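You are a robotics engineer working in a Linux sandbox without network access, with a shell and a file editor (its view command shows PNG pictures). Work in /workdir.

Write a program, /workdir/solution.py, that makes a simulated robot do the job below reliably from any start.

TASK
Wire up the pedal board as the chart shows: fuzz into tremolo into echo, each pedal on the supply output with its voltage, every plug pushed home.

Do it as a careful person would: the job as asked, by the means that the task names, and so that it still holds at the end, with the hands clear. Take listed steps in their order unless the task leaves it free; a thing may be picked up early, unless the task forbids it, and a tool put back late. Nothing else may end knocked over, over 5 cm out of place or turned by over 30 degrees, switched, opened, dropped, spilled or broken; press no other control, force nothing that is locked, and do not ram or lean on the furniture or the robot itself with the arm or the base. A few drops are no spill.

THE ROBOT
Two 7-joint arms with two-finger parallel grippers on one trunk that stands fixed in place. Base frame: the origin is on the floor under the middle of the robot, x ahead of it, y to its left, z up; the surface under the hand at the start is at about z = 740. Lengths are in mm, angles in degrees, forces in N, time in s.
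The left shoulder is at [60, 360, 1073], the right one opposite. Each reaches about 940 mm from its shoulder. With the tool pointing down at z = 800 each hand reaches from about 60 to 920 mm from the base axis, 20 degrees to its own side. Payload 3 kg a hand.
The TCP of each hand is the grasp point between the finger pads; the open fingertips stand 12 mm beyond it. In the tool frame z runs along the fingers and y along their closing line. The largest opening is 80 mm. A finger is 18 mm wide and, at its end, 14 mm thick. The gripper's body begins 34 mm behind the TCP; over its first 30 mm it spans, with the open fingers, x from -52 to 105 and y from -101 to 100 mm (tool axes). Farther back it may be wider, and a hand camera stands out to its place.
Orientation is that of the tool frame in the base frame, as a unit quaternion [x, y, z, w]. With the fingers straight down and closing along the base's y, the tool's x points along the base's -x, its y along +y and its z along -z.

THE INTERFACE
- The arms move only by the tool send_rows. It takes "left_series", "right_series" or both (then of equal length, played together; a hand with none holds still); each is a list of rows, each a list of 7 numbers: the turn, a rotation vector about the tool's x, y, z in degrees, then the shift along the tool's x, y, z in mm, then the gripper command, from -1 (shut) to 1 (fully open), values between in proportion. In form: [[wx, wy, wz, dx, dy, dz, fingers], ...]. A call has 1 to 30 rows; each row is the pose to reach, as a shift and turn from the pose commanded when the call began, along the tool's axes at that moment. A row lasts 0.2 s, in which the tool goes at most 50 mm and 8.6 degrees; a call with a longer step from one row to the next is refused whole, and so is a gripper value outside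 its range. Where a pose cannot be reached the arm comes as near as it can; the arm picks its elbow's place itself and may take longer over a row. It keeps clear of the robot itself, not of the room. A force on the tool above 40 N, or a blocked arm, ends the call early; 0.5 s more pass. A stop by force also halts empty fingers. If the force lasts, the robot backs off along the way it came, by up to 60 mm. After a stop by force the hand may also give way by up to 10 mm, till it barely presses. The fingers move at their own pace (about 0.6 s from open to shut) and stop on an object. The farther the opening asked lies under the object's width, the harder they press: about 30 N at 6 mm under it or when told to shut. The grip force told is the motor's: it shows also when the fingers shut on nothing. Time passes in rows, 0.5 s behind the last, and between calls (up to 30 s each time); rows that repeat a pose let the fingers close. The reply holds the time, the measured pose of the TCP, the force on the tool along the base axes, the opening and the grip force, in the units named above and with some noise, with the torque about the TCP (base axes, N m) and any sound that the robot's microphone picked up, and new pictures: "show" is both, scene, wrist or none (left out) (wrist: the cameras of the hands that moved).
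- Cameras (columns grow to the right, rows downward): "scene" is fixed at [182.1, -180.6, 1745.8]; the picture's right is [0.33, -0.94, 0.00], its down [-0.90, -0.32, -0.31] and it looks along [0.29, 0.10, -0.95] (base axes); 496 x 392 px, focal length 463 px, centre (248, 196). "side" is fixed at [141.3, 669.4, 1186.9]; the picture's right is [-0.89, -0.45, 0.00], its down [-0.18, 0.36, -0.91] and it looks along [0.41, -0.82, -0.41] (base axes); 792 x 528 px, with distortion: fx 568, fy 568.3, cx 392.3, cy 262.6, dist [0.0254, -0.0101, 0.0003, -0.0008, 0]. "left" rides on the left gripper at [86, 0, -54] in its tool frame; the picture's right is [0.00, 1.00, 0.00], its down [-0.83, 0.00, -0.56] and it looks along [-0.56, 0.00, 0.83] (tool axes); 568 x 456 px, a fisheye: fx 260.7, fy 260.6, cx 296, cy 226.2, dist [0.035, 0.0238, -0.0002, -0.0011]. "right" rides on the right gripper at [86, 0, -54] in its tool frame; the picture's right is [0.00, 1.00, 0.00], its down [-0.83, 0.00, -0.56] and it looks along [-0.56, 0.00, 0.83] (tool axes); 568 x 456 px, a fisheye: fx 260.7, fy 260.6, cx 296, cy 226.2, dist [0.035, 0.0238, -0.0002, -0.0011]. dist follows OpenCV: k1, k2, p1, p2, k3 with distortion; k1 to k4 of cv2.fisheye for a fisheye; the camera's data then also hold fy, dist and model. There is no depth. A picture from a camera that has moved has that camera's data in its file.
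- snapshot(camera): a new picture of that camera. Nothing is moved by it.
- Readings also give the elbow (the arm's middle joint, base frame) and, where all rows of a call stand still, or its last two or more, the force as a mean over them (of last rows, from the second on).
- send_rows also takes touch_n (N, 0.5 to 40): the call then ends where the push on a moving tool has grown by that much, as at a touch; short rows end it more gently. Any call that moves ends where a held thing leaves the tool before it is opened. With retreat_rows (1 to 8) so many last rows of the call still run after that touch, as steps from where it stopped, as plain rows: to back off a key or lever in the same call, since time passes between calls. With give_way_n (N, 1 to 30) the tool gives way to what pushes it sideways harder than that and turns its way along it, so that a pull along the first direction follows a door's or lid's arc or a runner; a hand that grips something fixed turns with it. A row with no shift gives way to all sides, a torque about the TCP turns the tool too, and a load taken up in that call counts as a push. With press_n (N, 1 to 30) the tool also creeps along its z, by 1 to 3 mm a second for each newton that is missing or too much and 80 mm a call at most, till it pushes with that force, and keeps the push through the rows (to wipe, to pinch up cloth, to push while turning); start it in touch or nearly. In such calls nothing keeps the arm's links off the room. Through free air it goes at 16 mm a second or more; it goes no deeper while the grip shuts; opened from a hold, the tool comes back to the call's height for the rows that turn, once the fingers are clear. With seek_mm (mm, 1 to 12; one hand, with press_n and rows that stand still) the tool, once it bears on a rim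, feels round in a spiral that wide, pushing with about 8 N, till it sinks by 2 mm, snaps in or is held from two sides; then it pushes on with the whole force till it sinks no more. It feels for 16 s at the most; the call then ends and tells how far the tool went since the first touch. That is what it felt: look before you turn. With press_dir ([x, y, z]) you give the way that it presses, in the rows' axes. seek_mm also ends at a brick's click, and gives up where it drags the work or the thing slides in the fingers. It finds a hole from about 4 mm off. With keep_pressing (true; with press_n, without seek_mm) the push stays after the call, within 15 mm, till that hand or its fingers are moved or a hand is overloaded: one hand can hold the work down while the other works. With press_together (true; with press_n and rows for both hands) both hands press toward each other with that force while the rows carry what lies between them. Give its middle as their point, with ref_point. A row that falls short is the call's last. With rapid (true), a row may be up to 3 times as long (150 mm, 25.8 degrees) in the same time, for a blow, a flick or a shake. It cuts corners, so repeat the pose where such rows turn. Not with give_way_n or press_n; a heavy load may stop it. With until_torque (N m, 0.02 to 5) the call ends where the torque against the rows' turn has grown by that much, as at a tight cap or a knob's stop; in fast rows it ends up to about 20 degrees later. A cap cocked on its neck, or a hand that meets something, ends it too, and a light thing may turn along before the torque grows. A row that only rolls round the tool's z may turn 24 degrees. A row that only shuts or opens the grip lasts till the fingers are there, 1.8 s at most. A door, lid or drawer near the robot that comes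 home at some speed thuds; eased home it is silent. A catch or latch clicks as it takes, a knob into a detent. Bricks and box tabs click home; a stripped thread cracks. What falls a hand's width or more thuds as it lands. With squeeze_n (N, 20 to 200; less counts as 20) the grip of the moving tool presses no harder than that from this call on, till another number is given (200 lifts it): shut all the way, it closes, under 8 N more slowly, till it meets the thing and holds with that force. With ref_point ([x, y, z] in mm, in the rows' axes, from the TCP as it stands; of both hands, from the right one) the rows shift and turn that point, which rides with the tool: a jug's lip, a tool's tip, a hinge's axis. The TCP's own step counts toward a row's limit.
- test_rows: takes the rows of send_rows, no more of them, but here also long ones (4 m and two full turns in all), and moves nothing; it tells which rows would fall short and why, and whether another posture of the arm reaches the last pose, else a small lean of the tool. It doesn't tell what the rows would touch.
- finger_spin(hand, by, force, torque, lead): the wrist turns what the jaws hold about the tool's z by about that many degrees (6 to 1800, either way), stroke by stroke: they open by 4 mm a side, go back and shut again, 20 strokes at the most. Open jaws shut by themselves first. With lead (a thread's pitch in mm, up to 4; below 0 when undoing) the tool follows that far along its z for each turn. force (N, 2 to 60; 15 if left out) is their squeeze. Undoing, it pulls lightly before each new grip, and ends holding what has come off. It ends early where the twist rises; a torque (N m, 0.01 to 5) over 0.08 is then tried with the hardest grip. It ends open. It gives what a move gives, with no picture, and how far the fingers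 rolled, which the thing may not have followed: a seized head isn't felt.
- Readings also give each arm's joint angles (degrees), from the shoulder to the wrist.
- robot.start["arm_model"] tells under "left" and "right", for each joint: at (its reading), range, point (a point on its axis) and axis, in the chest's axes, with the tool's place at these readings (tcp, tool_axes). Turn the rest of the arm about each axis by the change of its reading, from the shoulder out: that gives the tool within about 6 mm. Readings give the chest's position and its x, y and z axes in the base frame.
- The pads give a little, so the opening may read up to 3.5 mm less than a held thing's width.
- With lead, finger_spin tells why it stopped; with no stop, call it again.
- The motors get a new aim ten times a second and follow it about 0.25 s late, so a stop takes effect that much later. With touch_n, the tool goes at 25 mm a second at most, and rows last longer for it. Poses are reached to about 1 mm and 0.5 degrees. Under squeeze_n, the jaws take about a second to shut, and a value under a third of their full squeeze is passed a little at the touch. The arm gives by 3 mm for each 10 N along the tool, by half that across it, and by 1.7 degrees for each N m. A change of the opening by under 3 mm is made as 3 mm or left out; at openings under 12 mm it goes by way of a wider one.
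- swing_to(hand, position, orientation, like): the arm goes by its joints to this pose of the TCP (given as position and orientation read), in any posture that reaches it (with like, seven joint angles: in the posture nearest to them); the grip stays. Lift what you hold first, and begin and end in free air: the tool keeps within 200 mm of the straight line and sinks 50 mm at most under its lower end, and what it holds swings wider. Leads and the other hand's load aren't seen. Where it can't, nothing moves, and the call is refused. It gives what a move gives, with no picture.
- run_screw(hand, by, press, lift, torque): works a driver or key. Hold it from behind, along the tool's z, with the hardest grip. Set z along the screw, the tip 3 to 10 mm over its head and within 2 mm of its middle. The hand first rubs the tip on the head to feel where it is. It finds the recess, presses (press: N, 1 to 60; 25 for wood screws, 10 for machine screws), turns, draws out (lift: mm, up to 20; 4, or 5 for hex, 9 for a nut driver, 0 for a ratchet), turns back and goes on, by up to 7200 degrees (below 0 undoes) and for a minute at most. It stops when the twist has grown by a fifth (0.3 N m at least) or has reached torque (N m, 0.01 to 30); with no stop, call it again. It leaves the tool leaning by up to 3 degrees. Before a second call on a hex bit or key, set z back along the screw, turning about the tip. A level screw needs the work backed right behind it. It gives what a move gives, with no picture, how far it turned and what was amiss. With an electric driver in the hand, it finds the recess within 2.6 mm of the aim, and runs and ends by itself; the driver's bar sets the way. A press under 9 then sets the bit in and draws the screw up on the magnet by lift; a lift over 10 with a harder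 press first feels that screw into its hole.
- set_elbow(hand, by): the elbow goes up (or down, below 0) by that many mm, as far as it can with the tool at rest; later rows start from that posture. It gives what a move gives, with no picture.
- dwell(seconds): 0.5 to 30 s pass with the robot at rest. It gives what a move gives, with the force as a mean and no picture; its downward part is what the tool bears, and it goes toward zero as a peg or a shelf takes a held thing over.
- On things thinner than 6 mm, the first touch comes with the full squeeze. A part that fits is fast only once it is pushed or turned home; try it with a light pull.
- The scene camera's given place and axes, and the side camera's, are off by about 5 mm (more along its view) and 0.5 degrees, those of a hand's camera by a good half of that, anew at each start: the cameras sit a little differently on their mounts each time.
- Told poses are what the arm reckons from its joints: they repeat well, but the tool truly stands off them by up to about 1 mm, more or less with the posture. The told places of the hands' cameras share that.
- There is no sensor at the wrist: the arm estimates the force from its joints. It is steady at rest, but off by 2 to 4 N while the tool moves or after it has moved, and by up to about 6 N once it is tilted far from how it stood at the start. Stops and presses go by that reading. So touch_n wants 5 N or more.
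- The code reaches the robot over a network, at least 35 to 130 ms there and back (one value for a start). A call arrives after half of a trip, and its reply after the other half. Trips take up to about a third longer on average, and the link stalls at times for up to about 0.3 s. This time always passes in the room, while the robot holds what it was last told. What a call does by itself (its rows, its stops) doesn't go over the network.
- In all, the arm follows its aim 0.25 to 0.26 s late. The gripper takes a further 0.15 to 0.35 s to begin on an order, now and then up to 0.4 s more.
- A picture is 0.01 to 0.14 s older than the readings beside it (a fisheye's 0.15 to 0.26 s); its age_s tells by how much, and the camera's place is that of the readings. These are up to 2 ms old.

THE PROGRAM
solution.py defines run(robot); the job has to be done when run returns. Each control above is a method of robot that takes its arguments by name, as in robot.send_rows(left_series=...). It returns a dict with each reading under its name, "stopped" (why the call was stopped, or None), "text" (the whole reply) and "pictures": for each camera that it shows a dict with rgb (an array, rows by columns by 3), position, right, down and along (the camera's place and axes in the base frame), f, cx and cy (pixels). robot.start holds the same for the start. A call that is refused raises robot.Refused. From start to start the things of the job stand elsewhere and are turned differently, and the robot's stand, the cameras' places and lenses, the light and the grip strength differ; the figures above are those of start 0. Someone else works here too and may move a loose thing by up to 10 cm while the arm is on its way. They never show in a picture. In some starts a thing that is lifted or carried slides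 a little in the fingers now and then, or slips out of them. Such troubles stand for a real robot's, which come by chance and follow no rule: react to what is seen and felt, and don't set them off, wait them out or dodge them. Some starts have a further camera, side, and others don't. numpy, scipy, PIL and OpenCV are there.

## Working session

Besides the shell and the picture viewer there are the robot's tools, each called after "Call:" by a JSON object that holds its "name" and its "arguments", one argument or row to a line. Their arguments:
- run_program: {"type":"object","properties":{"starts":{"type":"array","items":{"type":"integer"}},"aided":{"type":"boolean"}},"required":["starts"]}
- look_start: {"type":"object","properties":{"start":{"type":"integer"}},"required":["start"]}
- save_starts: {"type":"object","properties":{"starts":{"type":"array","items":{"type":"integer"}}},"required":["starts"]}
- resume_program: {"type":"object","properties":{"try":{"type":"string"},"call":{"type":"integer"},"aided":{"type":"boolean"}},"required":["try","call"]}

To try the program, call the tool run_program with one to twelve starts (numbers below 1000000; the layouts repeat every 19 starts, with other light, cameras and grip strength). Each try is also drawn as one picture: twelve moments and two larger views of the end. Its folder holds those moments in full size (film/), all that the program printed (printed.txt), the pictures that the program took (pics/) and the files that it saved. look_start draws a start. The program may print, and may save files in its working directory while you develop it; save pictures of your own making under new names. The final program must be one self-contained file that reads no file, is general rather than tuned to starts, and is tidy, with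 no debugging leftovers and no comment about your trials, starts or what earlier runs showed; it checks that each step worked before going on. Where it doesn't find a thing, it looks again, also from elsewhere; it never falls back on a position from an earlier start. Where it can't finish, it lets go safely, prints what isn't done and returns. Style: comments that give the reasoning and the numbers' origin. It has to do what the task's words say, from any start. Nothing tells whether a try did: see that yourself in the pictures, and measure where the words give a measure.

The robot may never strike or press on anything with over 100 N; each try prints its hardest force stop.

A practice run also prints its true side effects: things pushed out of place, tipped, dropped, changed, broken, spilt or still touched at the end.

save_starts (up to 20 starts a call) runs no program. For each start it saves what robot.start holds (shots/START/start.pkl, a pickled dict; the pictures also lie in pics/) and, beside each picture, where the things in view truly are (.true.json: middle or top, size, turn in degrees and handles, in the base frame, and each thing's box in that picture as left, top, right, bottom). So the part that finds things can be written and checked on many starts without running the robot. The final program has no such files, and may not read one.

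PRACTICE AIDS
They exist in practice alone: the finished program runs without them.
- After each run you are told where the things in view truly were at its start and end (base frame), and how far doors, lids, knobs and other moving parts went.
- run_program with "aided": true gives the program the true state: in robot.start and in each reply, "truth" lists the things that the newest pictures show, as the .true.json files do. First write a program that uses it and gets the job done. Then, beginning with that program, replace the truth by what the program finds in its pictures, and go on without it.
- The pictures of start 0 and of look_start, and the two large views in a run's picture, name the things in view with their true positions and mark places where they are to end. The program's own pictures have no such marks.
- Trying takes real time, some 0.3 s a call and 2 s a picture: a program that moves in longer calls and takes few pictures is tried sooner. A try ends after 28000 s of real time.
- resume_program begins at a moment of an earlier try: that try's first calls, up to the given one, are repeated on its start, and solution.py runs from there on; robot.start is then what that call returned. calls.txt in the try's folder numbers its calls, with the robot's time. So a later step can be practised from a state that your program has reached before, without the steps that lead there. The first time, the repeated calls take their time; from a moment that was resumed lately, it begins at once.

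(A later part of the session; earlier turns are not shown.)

```bash
cd /workdir/dev; cat p3_plan.py
```

```text
@dataclass(eq=False)
class Lead:
    kind: Kind
    ends: list              # the plugs that are not in a jack, as last known; None if never seen
    jacks: tuple = ()       # its two jacks, once a plug is in one of them


def identify(leads, found, scene, board, plugged):
    """Share the plugs found out among the loose ends of the leads of one kind: a list for each
    lead, with None for an end that is not seen. Most plugs lie where they lay before; where
    both ends of a lead are loose and either has moved, the cord between them has to be there."""
    slots = [(lead, end) for lead in leads for end in lead.ends]
    found = found[:len(slots) + 1]
    options = found + [None] * max(1, len(slots) - len(found))
    traces = {}

    def single(lead, end, plug):
        if plug is None:
            return 105.0
        cost = 90.0 * max(0.0, 0.9 - plug.score)
        if end is not None:
            shift = plug.distance(end)
            cost += 2.0 * min(shift, 8.0) + 0.08 * shift + 0.03 * abs(wrapped(plug.heading - end.heading))
        for jack in plugged.intersection(lead.jacks):
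            span = np.linalg.norm(plug.point(-PLUG_TAIL) - board.jack(jack))
            cost += max(0.0, span - lead.kind.cord_lengths[1] - PLUG_TAIL)
        return cost

    def paired(lead, one, other):
        if one is None or other is None:
            return 25.0
        if None not in lead.ends and max(one.distance(lead.ends[0]), other.distance(lead.ends[1])) < 8.0:
            return 0.0
        for plug in (one, other):
            if plug not in traces:
                traces[plug] = dict(zip(found, scene.follow(plug, found)))
        # A lead that nobody has touched is folded in two, with its plugs side by side.
        folded = 0.3 * min(one.distance(other), 150.0) if None in lead.ends else 0.0
        return min(traces[one][other], 70.0) / 2 + min(traces[other][one], 70.0) / 2 + folded

    singles = np.array([[single(*slot, plug) for plug in options] for slot in slots])
    choices = np.array(list(itertools.permutations(range(len(options)), len(slots))))
    bounds = singles[np.arange(len(slots)), choices].sum(1)
    least, best = np.inf, None
    for index in bounds.argsort():
        if bounds[index] >= least:
            break
        chosen = iter(options[i] for i in choices[index])
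        shares = [[next(chosen) for _ in lead.ends] for lead in leads]
        cost = bounds[index] + sum(paired(lead, *share) for lead, share in zip(leads, shares) if len(share) == 2)
        if cost < least:
            least, best = cost, shares
    dbg('  identify', leads[0].kind.name, len(found), 'of', len(slots), 'cost', round(least), 'traces', len(traces))
    return best


# ---------------------------------------------------------------------------------------------
# Planning
# ---------------------------------------------------------------------------------------------
PLUG_IN, LAY_ASIDE, SWEEP, DRAG = "plug in", "lay aside", "sweep", "drag"
GRIP_AT = -15.0     # along the handle: the fingers then end 5 mm short of the jack
SKIM = 1.7          # of the fingertips over the table; they still reach well under a plug's axis
PLAY = 3.0          # between an open finger and the plug
DRAG_COST = 7.0     # where a plain grip costs 0, and laying a plug aside 3


@dataclass
class Move:
    """Something to do to a plug. The pose is the hand's once it is down at the table."""
    cost: float
    purpose: str
    position: np.ndarray
    heading: float
    lean: float
    opening: float = 0.0
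    along: float = GRIP_AT      # where the fingers take the plug
    push: np.ndarray = None     # the hand's way along the table in a sweep or a drag
    arm: Arm = None


def skimming(point, heading, lean, table):
    """The TCP with the fingertips just over the table and their middle line through `point`."""
    tilt = np.radians(lean)
    height = FINGERTIP * np.cos(tilt) + FINGER_HALF_WIDTH * abs(np.sin(tilt)) + SKIM
    return point + (table + height - point[2]) * (UP - np.tan(tilt) * unit(heading))


class Planner:
    """Finds the best next move that brings one plug toward one jack. The hand's body is 200 mm
    wide and lower than the pedals when the fingers are at the table, so a plug that lies along
    the board can't be taken square: it is first taken aslant and laid aside, swept out, or
    dragged out by its cord."""

    def __init__(self, job, lead, plug, jack):
        self.job, self.plug, self.jack = job, plug, jack
        self.board, self.table = job.board, job.board.origin[2]
        self.others = [other for other in job.obstacles
                       if other.distance(plug) > 6.0 or abs(wrapped(other.heading - plug.heading)) > 30.0]
        self.anchors = [self.board.point(-PLUG_TAIL, JACKS[name][0]) for name in job.plugged.intersection(lead.jacks)]
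        self.solids = np.array(board_parts(job.plugged))
        self.solids[:, 2, 0] = -100.0       # the hand comes from above, so it can't get under any

    def clutter(self, points, cell):
        """What lies under points of `cell` mm2 each, as mm2 of red cord; summed along the last
        axis. Black cord is hardly thicker than the fingers skim, and a plug is a real obstacle."""
        seen = self.job.scene.at(points)
        amount = (1.0 * (seen[..., RED] > 0.5) + 0.5 * (seen[..., BLACK] > 0.5)
                  + 0.15 * (1.0 - seen[..., :HIDDEN].sum(-1)).clip(0.0))
        amount *= ~self.plug.covers(points, 2.0, tail=PLUG_TAIL + 8.0)
        for other in self.others:
            amount += 8.0 * other.covers(points, 0.5)
        return cell * amount.sum(-1)

    def footprint(self, point, heading, opening):
        """The clutter under the fingers, and that between them."""
        along, across = lattice((-9.5, 9.5), (0.0, 1.0), step=(1.5, 0.1)).T[..., None]
        line, sideways = point + along * unit(heading), unit(heading + 90.0)
        under = sum(self.clutter(line + side * (opening / 2 - 0.5 + 15.0 * across) * sideways, 1.85) for side in (1.0, -1.0))
        return under, self.clutter(line + (across - 0.5) * opening * sideways, 0.12 * opening)

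    def clear(self, position, heading, lean, opening):
        """Whether the hand keeps clear of the board and of the plugs in it: by 3.5 mm, and by
        1.5 mm with the fingertips, which a small turn of the hand hardly moves."""
        parts = np.concatenate([lattice(*part, step=7.0) for part in hand_parts(opening)])
        points = np.stack(self.board.coordinates(parts @ tool_axes(heading, lean).T + position), -1)
        near = (points[:, 0] > -PLUG_TAIL - 5.0) & (points[:, 2] < KNOB_TOP + 5.0)
        outside = np.maximum(self.solids[..., 0] - points[near, None], points[near, None] - self.solids[..., 1])
        return np.all(np.linalg.norm(outside.clip(0.0), axis=2).T > np.where(parts[near, 2] > -8.0, 1.5, 3.5))

    def takes_square(self, plug, spare=0.0):
        """Whether the board leaves room for a plain grip on a plug, with so many mm to spare."""
        point = plug.point(GRIP_AT) + spare * unit(self.board.heading)
        return self.clear(skimming(point, plug.heading, 0.0, self.table), plug.heading, 0.0, 24.0)

    def inserts(self, arm, lean):
        """Whether the arm gets to the jack with a plug that it took at this lean."""
        return arm.reaches(self.board.jack(self.jack) - 15.0 * unit(self.board.heading), self.board.heading, lean)

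    def within_lead(self, points, used):
        """Whether the cord, less the length `used`, gets to the points from a plug in a jack."""
        return np.all([np.linalg.norm(points - anchor, axis=-1) < self.plug.kind.cord_lengths[0] - used
                       for anchor in self.anchors], axis=0)

    def grips(self):
        plug, kind = self.plug, self.plug.kind
        along, across = lattice((2.0, kind.pin + 2.0), (-6.0, 6.0), step=2.0).T
        at_pin = self.clutter(plug.point(along, across), 3.6)
        # Each as (along, slant, shift sideways, extra opening, cost). Past a slant of 45 degrees
        # the pads' edges would miss the plug. The wide ones take it along with its neighbour.
        places = [(GRIP_AT, slant, 0.0, 0.0, abs(slant) / 30.0) for slant in (15, -15, 30, -30, 45, -45)]
        places += [(along, 0, shift, 0.0, cost + abs(shift) / 6.0) for shift in (0.0, 1.8, -1.8)
                   for along, cost in ((GRIP_AT, 0.0), (-9.0, 0.3), (-22.0, 0.3), (kind.pin / 2, 1.0),
                                       (kind.pin - 1.0, 2.5), (-34.0, 2.0))]
        places += [(GRIP_AT, 0, side * extra / 2, extra, extra / 8.0) for extra in (6.0, 13.0, 22.0) for side in (1, -1)]
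        for along, slant, shift, extra, cost in places:
            radius = PIN_RADIUS if along > 10.0 else kind.radius
            width = (2 * radius + 2 * FINGER_HALF_WIDTH * np.sin(np.radians(abs(slant)))) / np.cos(np.radians(slant))
            opening, point = width + 2 * PLAY + extra, plug.point(along, shift)
            under, between = self.footprint(point, plug.heading + slant, opening)
            for turn, lean in itertools.product((0.0, 180.0), (0.0, 10.0, 20.0, -10.0)):
                heading = plug.heading + slant + turn
                move = Move(cost + under / 30.0 + abs(lean) / 25.0, PLUG_IN,
                            skimming(point, heading, lean, self.table), heading, lean, opening, along)
                if along == GRIP_AT and abs(slant) <= 15 and turn == 0.0 and 0.0 <= lean <= 10.0:
                    yield replace(move, cost=move.cost + (under / 3 + between + at_pin) / 15.0)
                yield replace(move, cost=move.cost + 3.0 + min(between / 25.0, 6.0), purpose=LAY_ASIDE)

    def sweeps(self):
        """The shut fingers come down beside the plug and push it to where it can be taken. That
        sweeps its neighbours along with it, so it is a last resort unless the board is in the way."""
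        plug, kind = self.plug, self.plug.kind
        base = 12.0 if self.takes_square(plug) else 3.3
        for side, slant in itertools.product((90.0, -90.0), (0.0, 15.0, -15.0, 35.0, -35.0)):
            way = plug.heading + side + slant
            for length in np.arange(30.0, 141.0, 10.0):
                swept = replace(plug, shoulder=plug.shoulder + length * unit(way))
                if self.takes_square(swept, spare=12.0):
                    break
            else:
                continue
            if self.job.edge.coordinates(swept.shoulder)[0] < 70.0:
                continue
            along, across = lattice((-PLUG_TAIL, kind.pin), (kind.radius, length + 25.0), step=3.0).T
            in_the_way = self.clutter(plug.point(along) + across[:, None] * unit(way), 9.0)
            # Each as (along, the plug's radius there, cost): by its tail it is dragged, not pushed.
            for along, radius, cost in ((-13.0, kind.radius, 0.0), (-26.0, kind.radius, 0.7), (-42.0, 3.0, 2.0),
                                        (kind.pin / 2 + 10.0, PIN_RADIUS, 2.5)):
                for play in (4.0, 1.0):
                    gap = ((radius + play + FINGER_THICKNESS * np.sin(np.radians(abs(slant))))
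                           / np.cos(np.radians(slant)) + FINGER_HALF_WIDTH)
                    point = plug.point(along) - gap * unit(way)
                    total = (base + cost + length / 100.0 + abs(slant) / 60.0 + (4.0 - play) / 8.0
                             + self.footprint(point, way, 0.0)[0] / 40.0 + min(in_the_way / 400.0, 4.0))
                    for turn, lean in ((180.0, 0.0), (180.0, 10.0), (180.0, 20.0), (0.0, 0.0), (0.0, -10.0), (0.0, -20.0)):
                        yield Move(total + abs(lean) / 50.0, SWEEP, skimming(point, way + turn, lean, self.table),
                                   way + turn, lean, along=along, push=(length + play) * unit(way))

    def drags(self):
        """The fingers pinch the cord where it lies free and draw the plug out by it, tail first."""
        plug, kind, scene = self.plug, self.plug.kind, self.job.scene
        along, across = lattice((-PLUG_TAIL, kind.pin), (-25.0, 25.0), step=3.0).T
        pulls = []
        for way, pull in itertools.product(self.board.heading + np.arange(0.0, 360.0, 15.0), (45.0, 80.0, 120.0)):
            drawn = Plug(kind, plug.point(-PLUG_TAIL) + (pull - PLUG_TAIL) * unit(way), way + 180.0)
            a, b, _ = self.board.coordinates(drawn.point(-PLUG_TAIL))
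            too_near = max(a + 130.0, 0.0) * (abs(b) < PLATE[3] + 130.0)
            pulls.append((drawn, too_near / 20.0 + self.clutter(drawn.point(along, across), 9.0) / 200.0
                          + abs(wrapped(drawn.heading - plug.heading)) / 90.0))
        for length, points, headings, costs in scene.trace(plug, 241.0):
            point = np.r_[points[0], self.table]
            if length % 20.0 or scene.at(point)[kind.layer] < 0.5:
                continue
            crowding = sum(self.footprint(point, headings[0], 16.0)) - 20.0 * kind.cord_radius ** 2 / 1.4
            for drawn, cost in pulls:
                push = (drawn.point(-PLUG_TAIL - length) - point) * [1.0, 1.0, 0.0]
                if self.job.edge.coordinates(point + push)[0] > 15.0 and self.within_lead(point + push, length + 15.0):
                    cost += DRAG_COST + (length + np.linalg.norm(push)) / 200.0 + costs[0] / 20.0 + max(crowding, 0.0) / 10.0
                    for heading in (headings[0], headings[0] + 180.0):
                        # A cord is so thin that the fingertips have to bear on the table.
                        position = skimming(point, heading, 0.0, self.table - SKIM - 1.0)
                        yield Move(cost, DRAG, position, heading, 0.0, 16.0, -PLUG_TAIL - length, push)

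    def cheapest(self, moves, arms):
        """The cheapest of the moves that one of the arms can make, or None. Moves like those that
        have not led anywhere cost more, and so does the arm that would first have to come out."""
        offers = []
        for move in moves:
            for earlier in self.job.tried:
                apart = np.linalg.norm(earlier.position - move.position)
                if earlier.purpose == move.purpose and apart < 50.0:
                    move.cost += 3.0 if apart < 5.0 and abs(wrapped(earlier.heading - move.heading)) < 10.0 else 0.8
            offers += [replace(move, arm=arm, cost=move.cost + 0.6 * (arm is not self.job.arm)) for arm in arms]
        for move in sorted(offers, key=lambda move: move.cost):
            poses = [(position, move.heading, move.lean)
                     for position in [move.position] + ([] if move.push is None else [move.position + move.push])]
            if (move.arm.roughly_reaches(move.position, move.heading, slack=1.0)
                    and all(self.clear(*pose, move.opening) and move.arm.reaches(*pose) for pose in poses)
                    and (move.purpose != PLUG_IN or self.inserts(move.arm, move.lean))):
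                return move
        return None

    def best(self, arms):
        """The move to make, or None. Tracing the cord takes a while, so that waits till it may pay."""
        move = self.cheapest(itertools.chain(self.grips(), self.sweeps()), arms)
        if move is None or move.cost > DRAG_COST + 1.0:
            move = min(filter(None, (move, self.cheapest(self.drags(), arms))), key=lambda move: move.cost, default=None)
        return move

    def resting_place(self, move):
        """Where to lay down the plug that `move` has taken: on bare table, and so that an arm
        that reaches the jack can take it square. Gives the hand's pose and the plug."""
        plug, arm, job = self.plug, move.arm, self.job
        turn = 180.0 * (abs(wrapped(move.heading - plug.heading)) > 90.0)
        takers = [other for other in job.arms if self.inserts(other, 0.0) or self.inserts(other, 10.0)] or job.arms
        spots = lattice((-240.0, -100.0), (-480.0, 320.0), (0.0, 330.0), step=np.array([20.0, 20.0, 30.0]))
        points, headings = self.board.point(*spots.T[:2], plug.kind.radius), self.board.heading + spots[:, 2]
        shoulders = points - GRIP_AT * unit(headings)
        tails = shoulders - PLUG_TAIL * unit(headings)
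        good = (arm.roughly_reaches(points, headings + turn)
                & np.any([other.roughly_reaches(points, headings) for other in takers], axis=0)
                & (np.minimum(job.edge.coordinates(points)[0], job.edge.coordinates(tails)[0]) > 60.0)
                & self.within_lead(tails, used=85.0))     # by its bends
        points, headings, shoulders = points[good], headings[good], shoulders[good]
        along, across = lattice((-PLUG_TAIL - 10.0, plug.kind.pin + 8.0), (-30.0, 30.0), step=3.0).T[..., None]
        around = shoulders[:, None] + along * unit(headings)[:, None] + across * unit(headings + 90.0)[:, None]
        turns = np.array([abs(arm.wrist_heading(point, heading + turn) - arm.heading)
                          for point, heading in zip(points, headings)])
        shifts = shoulders - plug.shoulder
        # A plug that is moved tail first piles up its cord beside it.
        costs = (self.clutter(around, 9.0) / 150.0 + np.linalg.norm(shifts, axis=1) / 100.0 + turns / 90.0
                 + np.maximum(-shifts @ unit(plug.heading) - 20.0, 0.0) / 80.0)
        for index in costs.argsort():
            laid = Plug(plug.kind, shoulders[index], headings[index])
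            heading = laid.heading + turn
            position = skimming(laid.point(move.along), heading, move.lean, self.table)
            # Once let go, the cord turns the plug back by some 20 degrees.
            if (all(self.takes_square(replace(laid, heading=laid.heading + back), spare=12.0) for back in (20.0, -20.0))
                    and self.clear(position, heading, move.lean, 30.0) and arm.reaches(position, heading, move.lean)):
                return position, heading, laid
        return move.position, move.heading, plug
```

```bash
cd /workdir/dev; cat p4_job.py
```

```text
# ---------------------------------------------------------------------------------------------
# The job
# ---------------------------------------------------------------------------------------------
# What the chart shows, each lead with its right-hand jack first. Short leads come before the
# long ones that will lie over them.
CONNECTIONS = [(PATCH, ("tremolo IN", "fuzz OUT")), (POWER, ("fuzz 9 V", "supply 9 V")),
               (PATCH, ("tremolo OUT", "echo IN")), (POWER, ("tremolo 18 V", "supply 18 V")),
               (POWER, ("echo 12 V", "supply 12 V"))]
KINDS = {jack: kind for kind, jacks in CONNECTIONS for jack in jacks}

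# Poses of the hand for looking: a, b, height, heading from the board's, lean.
CALIBRATION_POSES = [(-90, 0, 130, 0, 10), (-70, 110, 110, 0, 0), (-90, 130, 120, -35, 10), (-120, 0, 105, 0, 25),
                     (-40, 0, 150, 0, -10), (-70, -110, 110, 0, 0), (-90, -130, 120, 35, 10)]
BOARD_POSES = [(-100, 0, 125, 0, 10), (-70, 70, 115, 0, 5), (-70, -70, 115, 0, 5)]
# At a lean of -25 the camera looks about straight down, with the hand out of its way.
SURVEY_POSES = [(-60, 170, 190, 0, -25), (-60, -110, 190, 0, -25), (-60, -400, 190, 0, -25)]
FURTHER_POSES = [(60, -400, 190, 0, -25), (-130, -250, 150, 0, -20), (-130, 30, 150, 0, -20), (-30, 300, 150, 0, -15)]
CARRY = 112.0       # height of the TCP with a plug


class Job:
    def __init__(self, robot):
        readings = dict(robot.start)
        self.arms = [Arm(robot, readings, side) for side in ("left", "right")]
        self.arm = self.arms[0]     # the one that is out over the table; the other is parked
        self.board = self.edge = self.scene = None
        self.leads = [Lead(kind, [None, None]) for kind, _ in CONNECTIONS]
        self.plugged = set()        # jacks with a plug in them
        self.doubts = {}            # jacks whose plug may not be home, with the pushes left for it
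        self.checked = False        # whether all plugs were looked at since the last one went in
        self.lying = []             # the leads' loose plugs that the last survey saw
        self.obstacles = []         # those, and whatever else looked much like a plug
        self.tried = []             # the moves made since a plug last went in
        self.robot = robot  #D

    def use(self, arm):
        if arm is not self.arm:
            self.arm.park()
            self.arm = arm

    def by_readiness(self):
        return sorted(self.arms, key=lambda arm: arm is not self.arm)

    # ---- Looking ----------------------------------------------------------------------------
    def look(self, a, b, height, turn, lean, arms=None):
        """A picture from a pose in board coordinates, or from as near to it as an arm gets."""
        position, heading = self.board.point(a, b, height), self.board.heading + turn
        for shift in (0.0, -25.0, 25.0, -50.0, 50.0, -100.0, 100.0, -150.0):
            for arm in arms or self.by_readiness():
                nearer = position + shift * unit(heading_of(position - arm.shoulder))
                if arm.reaches(nearer, heading, lean):
                    self.use(arm)
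                    return arm.look(nearer, heading, lean)
        raise Trouble("no arm reaches a place to look from")

    def refit(self, view):
        """Bring the board's pose up to date, and give the jacks whose rings were seen."""
        rough = Board(np.r_[self.board.origin[:2], self.arm.table], self.board.heading)
        board, _, (seen,) = fit_board([view.picture], rough, self.arm.mount)
        if seen:
            self.board = board
        self.note()  #D
        return seen

    def find_board(self):
        """From high up by the pedals' colours, then from near by the rings of the jacks."""
        self.robot.tag = 'overview'  #D
        for x, y in ((450.0, 0.0), (400.0, 150.0), (400.0, -150.0), (520.0, 0.0)):
            rough = board_by_colour(self.arm.look(np.array([x, y, TABLE_Z + 260.0]), 0.0))
            if rough is not None:
                self.board = rough
                self.board = board_by_rings(self.look(*CALIBRATION_POSES[0], arms=[self.arm]), rough)
                return
        raise Trouble("the pedal board is not to be seen")

    def calibrate(self, arm):
        """The told camera pose is some 3 mm off, a jack's hole 7 mm wide. The rings, seen from
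        several sides, tell how the camera sits. They must still be free for that."""
        self.robot.tag = 'cal'  #D
        views = [self.look(*pose, arms=[arm]) for pose in CALIBRATION_POSES]
        board, mount, seen = fit_board([view.picture for view in views], self.board, arm.mount, calibrate=True)
        if min(map(len, seen)) < 5 or len(set.union(*seen)) < len(JACKS) - 2:
            raise Trouble("the jacks are not where the board was")
        self.board, arm.mount, arm.table = board, mount, board.origin[2]
        self.note(); dbg(arm.side, 'calibrated', board.origin, round(board.heading, 1), np.round(mount, 2) * 10, list(map(len, seen)))  #D

    def check_board(self):
        """Make sure that the board is where it was, and find it again if it is not."""
        free = set(JACKS) - self.plugged
        for again in (False, True):
            if again:
                dbg('  BOARD LOST')
                self.find_board()
            self.robot.tag = 'board'  #D
            for pose in BOARD_POSES:
                view = self.look(*pose)
                seen = self.refit(view)
                if len(seen & free) >= 0.7 * len(free):
                    for jack in seen & self.plugged:
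                        self.came_out(jack)
                    return view
                dbg('  board: few rings', len(seen), 'of', len(free))
        raise Trouble("too few of the jacks are to be seen")

    def came_out(self, jack):
        """Take note that a jack has lost its plug."""
        dbg('  CAME OUT', jack)
        self.plugged.discard(jack)
        self.doubts.pop(jack, None)
        lead = next(lead for lead in self.leads if jack in lead.jacks)
        lead.ends.append(Plug(lead.kind, self.board.point(-40.0, JACKS[jack][0]), self.board.heading))
        if len(lead.ends) == 2:
            lead.jacks = ()

    def survey(self, thorough):
        """Map the table anew and find the leads' loose plugs in the map."""
        self.arm.opening = 80.0
        views = [self.check_board()]
        self.robot.tag = 'survey'  #D
        for poses in (SURVEY_POSES, FURTHER_POSES):
            for pose in poses:
                views.append(self.look(*pose))
                self.note()  #D
            self.edge = self.edge or table_edge(views[1:], self.board)
            self.scene = Scene()
            for view in views:
                self.scene.add(view, self.board, self.plugged, self.edge)
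            found = {kind: self.scene.plugs(kind, self.board.origin[2]) for kind in (PATCH, POWER)}
            if not thorough and all(sum(plug.score > 0.7 for plug in found[kind])
                                    >= sum(len(lead.ends) for lead in self.leads if lead.kind is kind) for kind in found):
                break
        self.lying = []
        for kind in found:
            leads = [lead for lead in self.leads if lead.kind is kind and lead.ends]
            if any(None in lead.ends for lead in leads):    # pairs made with a plug missing may be wrong
                for lead in leads:
                    lead.ends = lead.ends if lead.jacks else [None, None]
            if leads:
                for lead, share in zip(leads, identify(leads, found[kind], self.scene, self.board, self.plugged)):
                    lead.ends = [plug or end for plug, end in zip(share, lead.ends)]
                    self.lying += [plug for plug in share if plug]
        self.obstacles = [plug for kind in found for plug in found[kind] if plug in self.lying or plug.score > 0.65]
        self.report(found)  #D

    def look_closely(self, lead, plug, move):
        """The plug as seen from just above, right before the hand comes down."""
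        self.use(move.arm)
        arm = self.arm
        above = np.r_[move.position[:2], arm.table + HOVER]
        arm.travel(above, move.heading, move.lean)
        arm.raise_elbow()
        self.robot.tag = 'close'  #D
        view = arm.look(above, move.heading, move.lean)
        self.scene.add(view, self.board, self.plugged, self.edge)
        self.note()  #D
        near = [other for other in self.scene.plugs(plug.kind, arm.table, least=0.35)
                if other.distance(plug) < 10.0 and abs(wrapped(other.heading - plug.heading)) < 30.0]
        if not near:
            raise Trouble(f"the {plug.kind.name} plug is no longer where it lay")
        # Seen at a slant, the rim of the handle's front stands out beyond the shoulder.
        sight = near[0].shoulder - view.position
        seen = replace(near[0], shoulder=near[0].point(-plug.kind.radius * abs(sight @ unit(near[0].heading) / sight[2])))
        self.obstacles.remove(plug)
        lead.ends[lead.ends.index(plug)] = seen
        return seen

    # ---- Choosing ---------------------------------------------------------------------------
    def jacks_for(self, lead):
        """The two jacks that a lead is to join, or none if it has to wait. Only one lead of a
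        kind is half done at a time, so that its loose plug can be told from the others."""
        if lead.jacks or any(other.kind is lead.kind and other.jacks and other.ends for other in self.leads):
            return lead.jacks
        return next(jacks for kind, jacks in CONNECTIONS if kind is lead.kind and not self.plugged & set(jacks))

    def reluctance(self, lead, plug, jack, jacks):
        """What speaks against taking this plug to this jack now, on the scale of a move's cost."""
        cost = 2.0 * CONNECTIONS.index((lead.kind, jacks))
        cost += 10.0 * any(other.kind is lead.kind and None in other.ends for other in self.leads)
        # A plug in a jack, with its hanging cord, would shut in any other that lies before it.
        for other in self.lying:
            a, b, _ = self.board.coordinates(other.point(GRIP_AT))
            cost += 12.0 * (other is not plug and a > -105.0 and abs(b - JACKS[jack][0]) < 75.0)
        if lead.jacks:
            return cost - 2.0
        mate = lead.ends[1 - lead.ends.index(plug)] or plug
        # The cord's spring may push the other plug about, so that must not lie close to the board.
        (own, a), (_, b), _ = self.board.coordinates([plug.point(GRIP_AT), mate.point(GRIP_AT)])
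        cost += 12.0 * (a > max(own, -85.0) and abs(b) < PLATE[3] + 40.0)
        # The leads nearest the board go first, as a lead is dragged over those between. The cord
        # stays uncrossed if the right one of its plugs goes to the right jack, and goes first.
        a, b, _ = self.board.coordinates((plug.shoulder + mate.shoulder) / 2)
        is_right = (mate.shoulder - plug.shoulder) @ unit(plug.heading + 90.0) >= 0.0
        return (cost + (max(-a, 0.0) + 3.0 * max(abs(b) - PLATE[3], 0.0)) / 40.0
                + 1.5 * (is_right != (jack == jacks[0])) + 2.0 * (jack != jacks[0]))

    def choose(self):
        """The easiest of all loose plugs, with its lead, its jacks and the move for it."""
        options = [(self.reluctance(lead, plug, jack, jacks), lead, plug, jack, jacks)
                   for lead in self.leads if lead.ends for jacks in [self.jacks_for(lead)]
                   for plug in lead.ends if plug in self.lying for jack in jacks if jack not in self.plugged]
        least, best = np.inf, None
        for bias, lead, plug, jack, jacks in sorted(options, key=lambda option: option[0]):
            move = Planner(self, lead, plug, jack).best(self.arms) if bias < least else None
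            if move: dbg('    option', plug.kind.name, self.ab(plug), jack, round(bias, 1), move.purpose, round(move.cost, 1))  #D
            if move and bias + move.cost < least:
                least, best = bias + move.cost, (lead, plug, jack, jacks, move)
        if best is None:
            raise Trouble("no loose plug is in sight and within reach")
        return best

    # ---- Acting -----------------------------------------------------------------------------
    def lower(self, position, heading, lean):
        """Come down from above, feeling for anything in the way. Gives how far short it ends."""
        arm = self.arm
        arm.travel(np.r_[position[:2], arm.table + HOVER], heading, lean, pace=25.0)
        if not arm.move(position + 12.0 * UP, pace=15.0, touch_n=10.0)["stopped"]:
            if arm.move(position, pace=2.0, touch_n=7.0)["stopped"]:
                arm.move(arm.position + UP)
        return arm.position[2] - position[2]

    def sweep(self, plug, move):
        arm = self.arm
        arm.fingers(0.0)
        if self.lower(move.position, move.heading, move.lean) > 5.5:
            raise Trouble("the fingers came down on something")
        start = arm.position
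        arm.move(start + move.push, pace=5.0, touch_n=12.0)
        swept = replace(plug, shoulder=plug.shoulder + (arm.position - start) * [1.0, 1.0, 0.0])
        arm.move(arm.position - 5.0 * unit(heading_of(move.push)) + 5.0 * UP)
        arm.rise()
        return swept

    def drag(self, plug, move):
        arm = self.arm
        arm.opening = move.opening
        if self.lower(move.position, move.heading, move.lean) > 5.5:
            raise Trouble("the fingers came down on something")
        arm.fingers(0.0)
        dbg('    pinch', arm.position[2] - move.position[2], arm.reading('opening'), arm.reading('wrist_force'))
        arm.move(arm.position + 16.0 * UP, pace=8.0)
        arm.move(arm.position + move.push, pace=5.0, touch_n=8.0)
        dbg('    dragged', arm.reading('opening'), arm.reading('wrist_force'))
        arm.fingers(move.opening)
        way = heading_of(plug.point(-PLUG_TAIL) - arm.position)
        drawn = Plug(plug.kind, np.r_[arm.position[:2], plug.shoulder[2]] - move.along * unit(way), way)
        arm.rise()
        return drawn

    def grasp(self, plug, move):
        """Take the plug. Gives the TCP's height above its axis if it is held square and alone."""
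        arm = self.arm
        arm.opening = move.opening
        short = self.lower(move.position, move.heading, move.lean)
        if short > 5.5:
            raise Trouble("the fingers came down on something")
        arm.fingers(0.0)
        width = arm.reading("opening")
        dbg('    grasp short', round(short, 1), 'width', width, 'force', arm.reading('wrist_force'), self.inhand(plug))
        if width < 2.0:
            raise Trouble(f"the fingers missed the {plug.kind.name} plug")
        # The pads give by about 1.4 mm on a handle.
        return arm.position[2] - plug.shoulder[2] if abs(width + 1.4 - 2 * plug.kind.radius) < 1.2 else None

    def carry(self, position, heading, lean):
        self.arm.rise(CARRY)
        if self.arm.holding():
            self.arm.travel(position, heading, lean, pace=22.0)
        if not self.arm.holding():
            raise Trouble("the plug slipped out of the fingers")

    def lay_aside(self, planner, move):
        arm = self.arm
        position, heading, laid = planner.resting_place(move)
        dbg('    lay at', self.ab(laid))
        self.carry(np.r_[position[:2], arm.table + HOVER], heading, move.lean)
        # If more than the plug is in the grip, a short fall lets the cords draw them apart.
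        bunch = arm.reading("opening") > 2 * laid.kind.radius
        self.lower(position + (20.0 if bunch else 1.0) * UP, heading, move.lean)
        arm.fingers(max(arm.reading("opening"), 2 * laid.kind.radius) + 8.0)
        arm.rise()
        return laid

    def plug_in(self, plug, move, jack, above_axis):
        """Carry the plug to its jack and push it in. False if it is still in the hand, outside."""
        arm, kind, b = self.arm, plug.kind, JACKS[jack][0]
        ahead = -move.along - above_axis * np.tan(np.radians(move.lean))    # the shoulder, of the TCP
        # The cord is drawn along well before the board, and the plug comes to the jack from there.
        waypoint = self.board.point(-150.0, b, CARRY)
        if arm.reaches(waypoint, self.board.heading, move.lean):
            self.carry(waypoint, self.board.heading, move.lean)
        self.robot.tag = 'jack'  #D
        # The hand hides what is straight before it, so it looks from the side.
        for side in (-np.sign(b), np.sign(b)):
            if jack in self.refit(self.look(-65.0, b + 55.0 * side, CARRY, 0.0, move.lean, arms=[arm])):
                break
        else:
            dbg('    jack not seen')
            return False
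        way = unit(self.board.heading)
        home = self.board.jack(jack) + (SEAT - ahead) * way + (above_axis + 0.5) * UP
        before = home - (kind.pin + 7.0) * way
        self.carry(np.r_[(before - 8.0 * way)[:2], arm.table + HOVER], self.board.heading, move.lean)
        arm.move(before - 8.0 * way, pace=12.0, touch_n=10.0)
        self.robot.tag = 'pre'  #D
        arm.go(before, self.board.heading, move.lean, pace=4.0, rest=1)
        dbg('    pre', self.inhand(plug), arm.reading('opening'), arm.reading('wrist_force'), arm.reading('joint angles'))
        snaps = arm.snaps
        # 9 N slide the pin in as far as the jack's spring.
        arm.rows([(arm.position, arm.axes)] * 3, press_n=9.0, seek_mm=5.0, press_dir=(arm.axes.T @ way).tolist())
        depth = kind.pin + (arm.position - home) @ way
        dbg('    seek depth', round(depth, 1), 'off', np.array(self.board.coordinates(arm.position)) - self.board.coordinates(home), arm.snaps - snaps)
        if depth < 2.5:
            arm.move(before - 8.0 * way, pace=8.0)
            return False
        if not self.push_home(jack, (home - arm.position) @ way, snaps):
            self.doubts[jack] = 5
        return True

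    def push_home(self, jack, gap, snaps):
        """Push the held plug past the jack's spring and let go; True if it has snapped since the
        count `snaps`. A pin that is a degree askew binds, and the board slides at about 20 N.
        So the push stays under that, while the plug is wiggled about the jack's mouth."""
        arm, way, mouth = self.arm, unit(self.board.heading), self.board.jack(jack)
        start, heading, lean = arm.position, arm.heading, arm.lean
        for force in (13.0, 14.5, 16.0):
            if arm.snaps > snaps or (arm.position - start) @ way > gap + 4.0:
                break
            turns = [tool_axes(heading + np.cos(phase), lean + 1.5 * np.sin(phase))
                     for phase in np.radians(np.arange(60.0, 721.0, 60.0))] + [tool_axes(heading, lean)] * 2
            arm.rows([(mouth + turn @ arm.axes.T @ (arm.position - mouth), turn) for turn in turns],
                     press_n=force, press_dir=(arm.axes.T @ way).tolist())
            dbg('      push', force, round((arm.position - start) @ way - gap, 1), 'F', arm.reading("wrist_force"), arm.snaps - snaps)
        if arm.snaps == snaps and self.doubts.get(jack, 0) > 1:
            arm.move(arm.position + 4.0 * way, rest=2)      # harder, but too short to shift the board far
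            dbg('      stroke', round((arm.position - start) @ way - gap, 1), 'F', arm.reading("wrist_force"), arm.snaps - snaps)
        # The arm gives by 1.5 mm for each 10 N: it draws back by that much, so as to let go unloaded.
        arm.move(arm.position - 0.15 * np.clip(-arm.reading("wrist_force") @ way, 0.0, 24.0) * way)
        arm.fingers(2 * KINDS[jack].radius + 7.0)
        arm.rise()
        return arm.snaps > snaps

    def inspect(self, jack):
        """The plug in a jack and its gap to home, or None, from right above."""
        self.robot.tag = 'in'  #D
        for aside in (0.0, 40.0):       # a cord that lies across may spoil one view
            b = JACKS[jack][0] - np.sign(JACKS[jack][0]) * aside
            found = plug_in_jack(self.look(5.0, b, 110.0, 0.0, -20.0), self.board, jack, KINDS[jack])
            self.note(); dbg('    INSPECT', jack, found and '%.1f %.2f' % (found[1], found[0].score), self.seated(jack))  #D
            if found and found[1] < 3.5:
                break
        return found

    def push_again(self, jack):
        """A plug that was held askew jams in its jack. Let go, it has lined up with the hole, so
        take it anew and push."""
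        self.doubts[jack] -= 1
        self.check_board()
        if jack not in self.plugged:
            return
        kind = KINDS[jack]
        # If cords hide the plug, the fingers feel for it halfway between loose and home.
        plug, gap = self.inspect(jack) or (Plug(kind, self.board.point(-5.0, JACKS[jack][0], JACK_HEIGHT), self.board.heading), 4.0)
        position = plug.point(GRIP_AT) + 7.0 * UP
        arm, lean = next(((arm, lean) for lean in (0.0, 10.0) for arm in self.by_readiness()
                          if arm.reaches(position, plug.heading, lean)), (self.arm, 0.0))
        self.use(arm)
        arm.opening, snaps = 2 * kind.radius + 8.0, arm.snaps
        if self.lower(position, plug.heading, lean) > 3.0:
            raise Trouble("the fingers came down on something")
        # A side load would bind the pin in the jack, so the hand gives way as the fingers shut.
        arm.fingers(0.0, rows=10, give_way_n=1.0)
        dbg('    again', jack, arm.reading('opening'), self.inhand(plug), arm.reading('wrist_force'))
        if not arm.holding():
            self.came_out(jack)
        elif self.push_home(jack, gap, snaps) or gap < 1.5:
            del self.doubts[jack]

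    def step(self, thorough):
        """Look at the table, and make one move with one plug."""
        self.survey(thorough)
        lead, plug, jack, jacks, move = self.choose()
        try:
            plug = self.look_closely(lead, plug, move)
            planner = Planner(self, lead, plug, jack)
            planned = planner.best([self.arm])
            if planned is None:
                raise Trouble("the hand can't get at the plug")
            move = planned
        finally:
            self.tried.append(move)
        index = lead.ends.index(plug)
        dbg('  MOVE', round(self.arm.readings['clock']), self.arm.side, move.purpose, plug.kind.name, self.ab(plug), '->', jack, 'cost', round(move.cost, 1), 'along', move.along, 'slant', round(wrapped(move.heading - plug.heading)), 'lean', move.lean, 'open', round(move.opening), move.push if move.push is not None else '')
        if move.push is not None:
            lead.ends[index] = self.sweep(plug, move) if move.purpose == SWEEP else self.drag(plug, move)
            return
        above_axis = self.grasp(plug, move)
        if move.purpose == PLUG_IN and above_axis is not None and self.plug_in(plug, move, jack, above_axis):
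            self.plugged.add(jack)
            self.checked = False
            lead.jacks = jacks
            del lead.ends[index]
            self.tried.clear()
        else:
            lead.ends[index] = self.lay_aside(planner, move)

    def check_all(self):
        """Look at every plug once more, as a later cord may have tugged at it."""
        self.arm.opening = 80.0
        self.check_board()
        for jack in sorted(self.plugged, key=lambda jack: JACKS[jack][0]):
            found = self.inspect(jack)
            if found is None or found[1] >= 3.5:
                self.doubts.setdefault(jack, 1)
        self.checked = True

    def let_go(self):
        """Put down whatever the hand holds, right below it but clear of the board, and rise."""
        arm = self.arm
        if self.arm.holding():
            a, b, _ = self.board.coordinates(arm.position)
            if arm.position[2] > arm.table + 25.0:
                arm.move(arm.position - 40.0 * unit(self.board.heading), pace=10.0)
                arm.rise()
                arm.move(self.board.point(min(a, -130.0), b, HOVER), pace=22.0)
                arm.move(skimming(arm.position, arm.heading, 0.0, arm.table + 2.0), lean=0.0, pace=10.0, touch_n=7.0)
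            arm.fingers(arm.reading("opening") + 9.0)
        arm.rise()

    def prepare(self):
        self.arms[1].park()
        for attempts_left in (2, 1, 0):
            try:
                self.find_board()
                for arm in self.by_readiness():
                    self.calibrate(arm)
                return
            except Trouble as trouble:
                dbg('  TROUBLE', trouble)
                if not attempts_left:
                    raise
                print(f"{trouble}; looking again")

    def work(self):
        """Go on till all is done, or till a long run of steps has brought no further plug in."""
        thorough, most, idle = True, 0, 0
        while idle < 20:
            to_push = [jack for jack, pushes in self.doubts.items() if pushes]
            try:
                if to_push:
                    self.push_again(to_push[0])
                elif any(lead.ends for lead in self.leads):
                    self.step(thorough)
                    thorough = False
                elif not self.checked:
                    self.check_all()
                else:
                    return
            except Trouble as trouble:
                print(f"{trouble}; looking again")
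                dbg('  TROUBLE', trouble)
                self.let_go()
                thorough = True
            idle = 0 if len(self.plugged) > most else idle + 1
            most = max(most, len(self.plugged))

    def run(self):
        try:
            self.prepare()
            self.work()
        except Trouble as trouble:
            print(trouble)
        with contextlib.suppress(Trouble):
            self.let_go()
            self.arm.park()
        undone = [f"{one} to {other}" for _, (one, other) in CONNECTIONS if not self.plugged >= {one, other}]
        undone += [f"the plug in {jack} may not be home" for jack in self.doubts]
        print("Not done: " + "; ".join(undone) if undone else "All five leads are plugged in and home.")
        self.final()  #D


def run(robot):
    robot = Logged(robot)  #D
    Job(robot).run()
```

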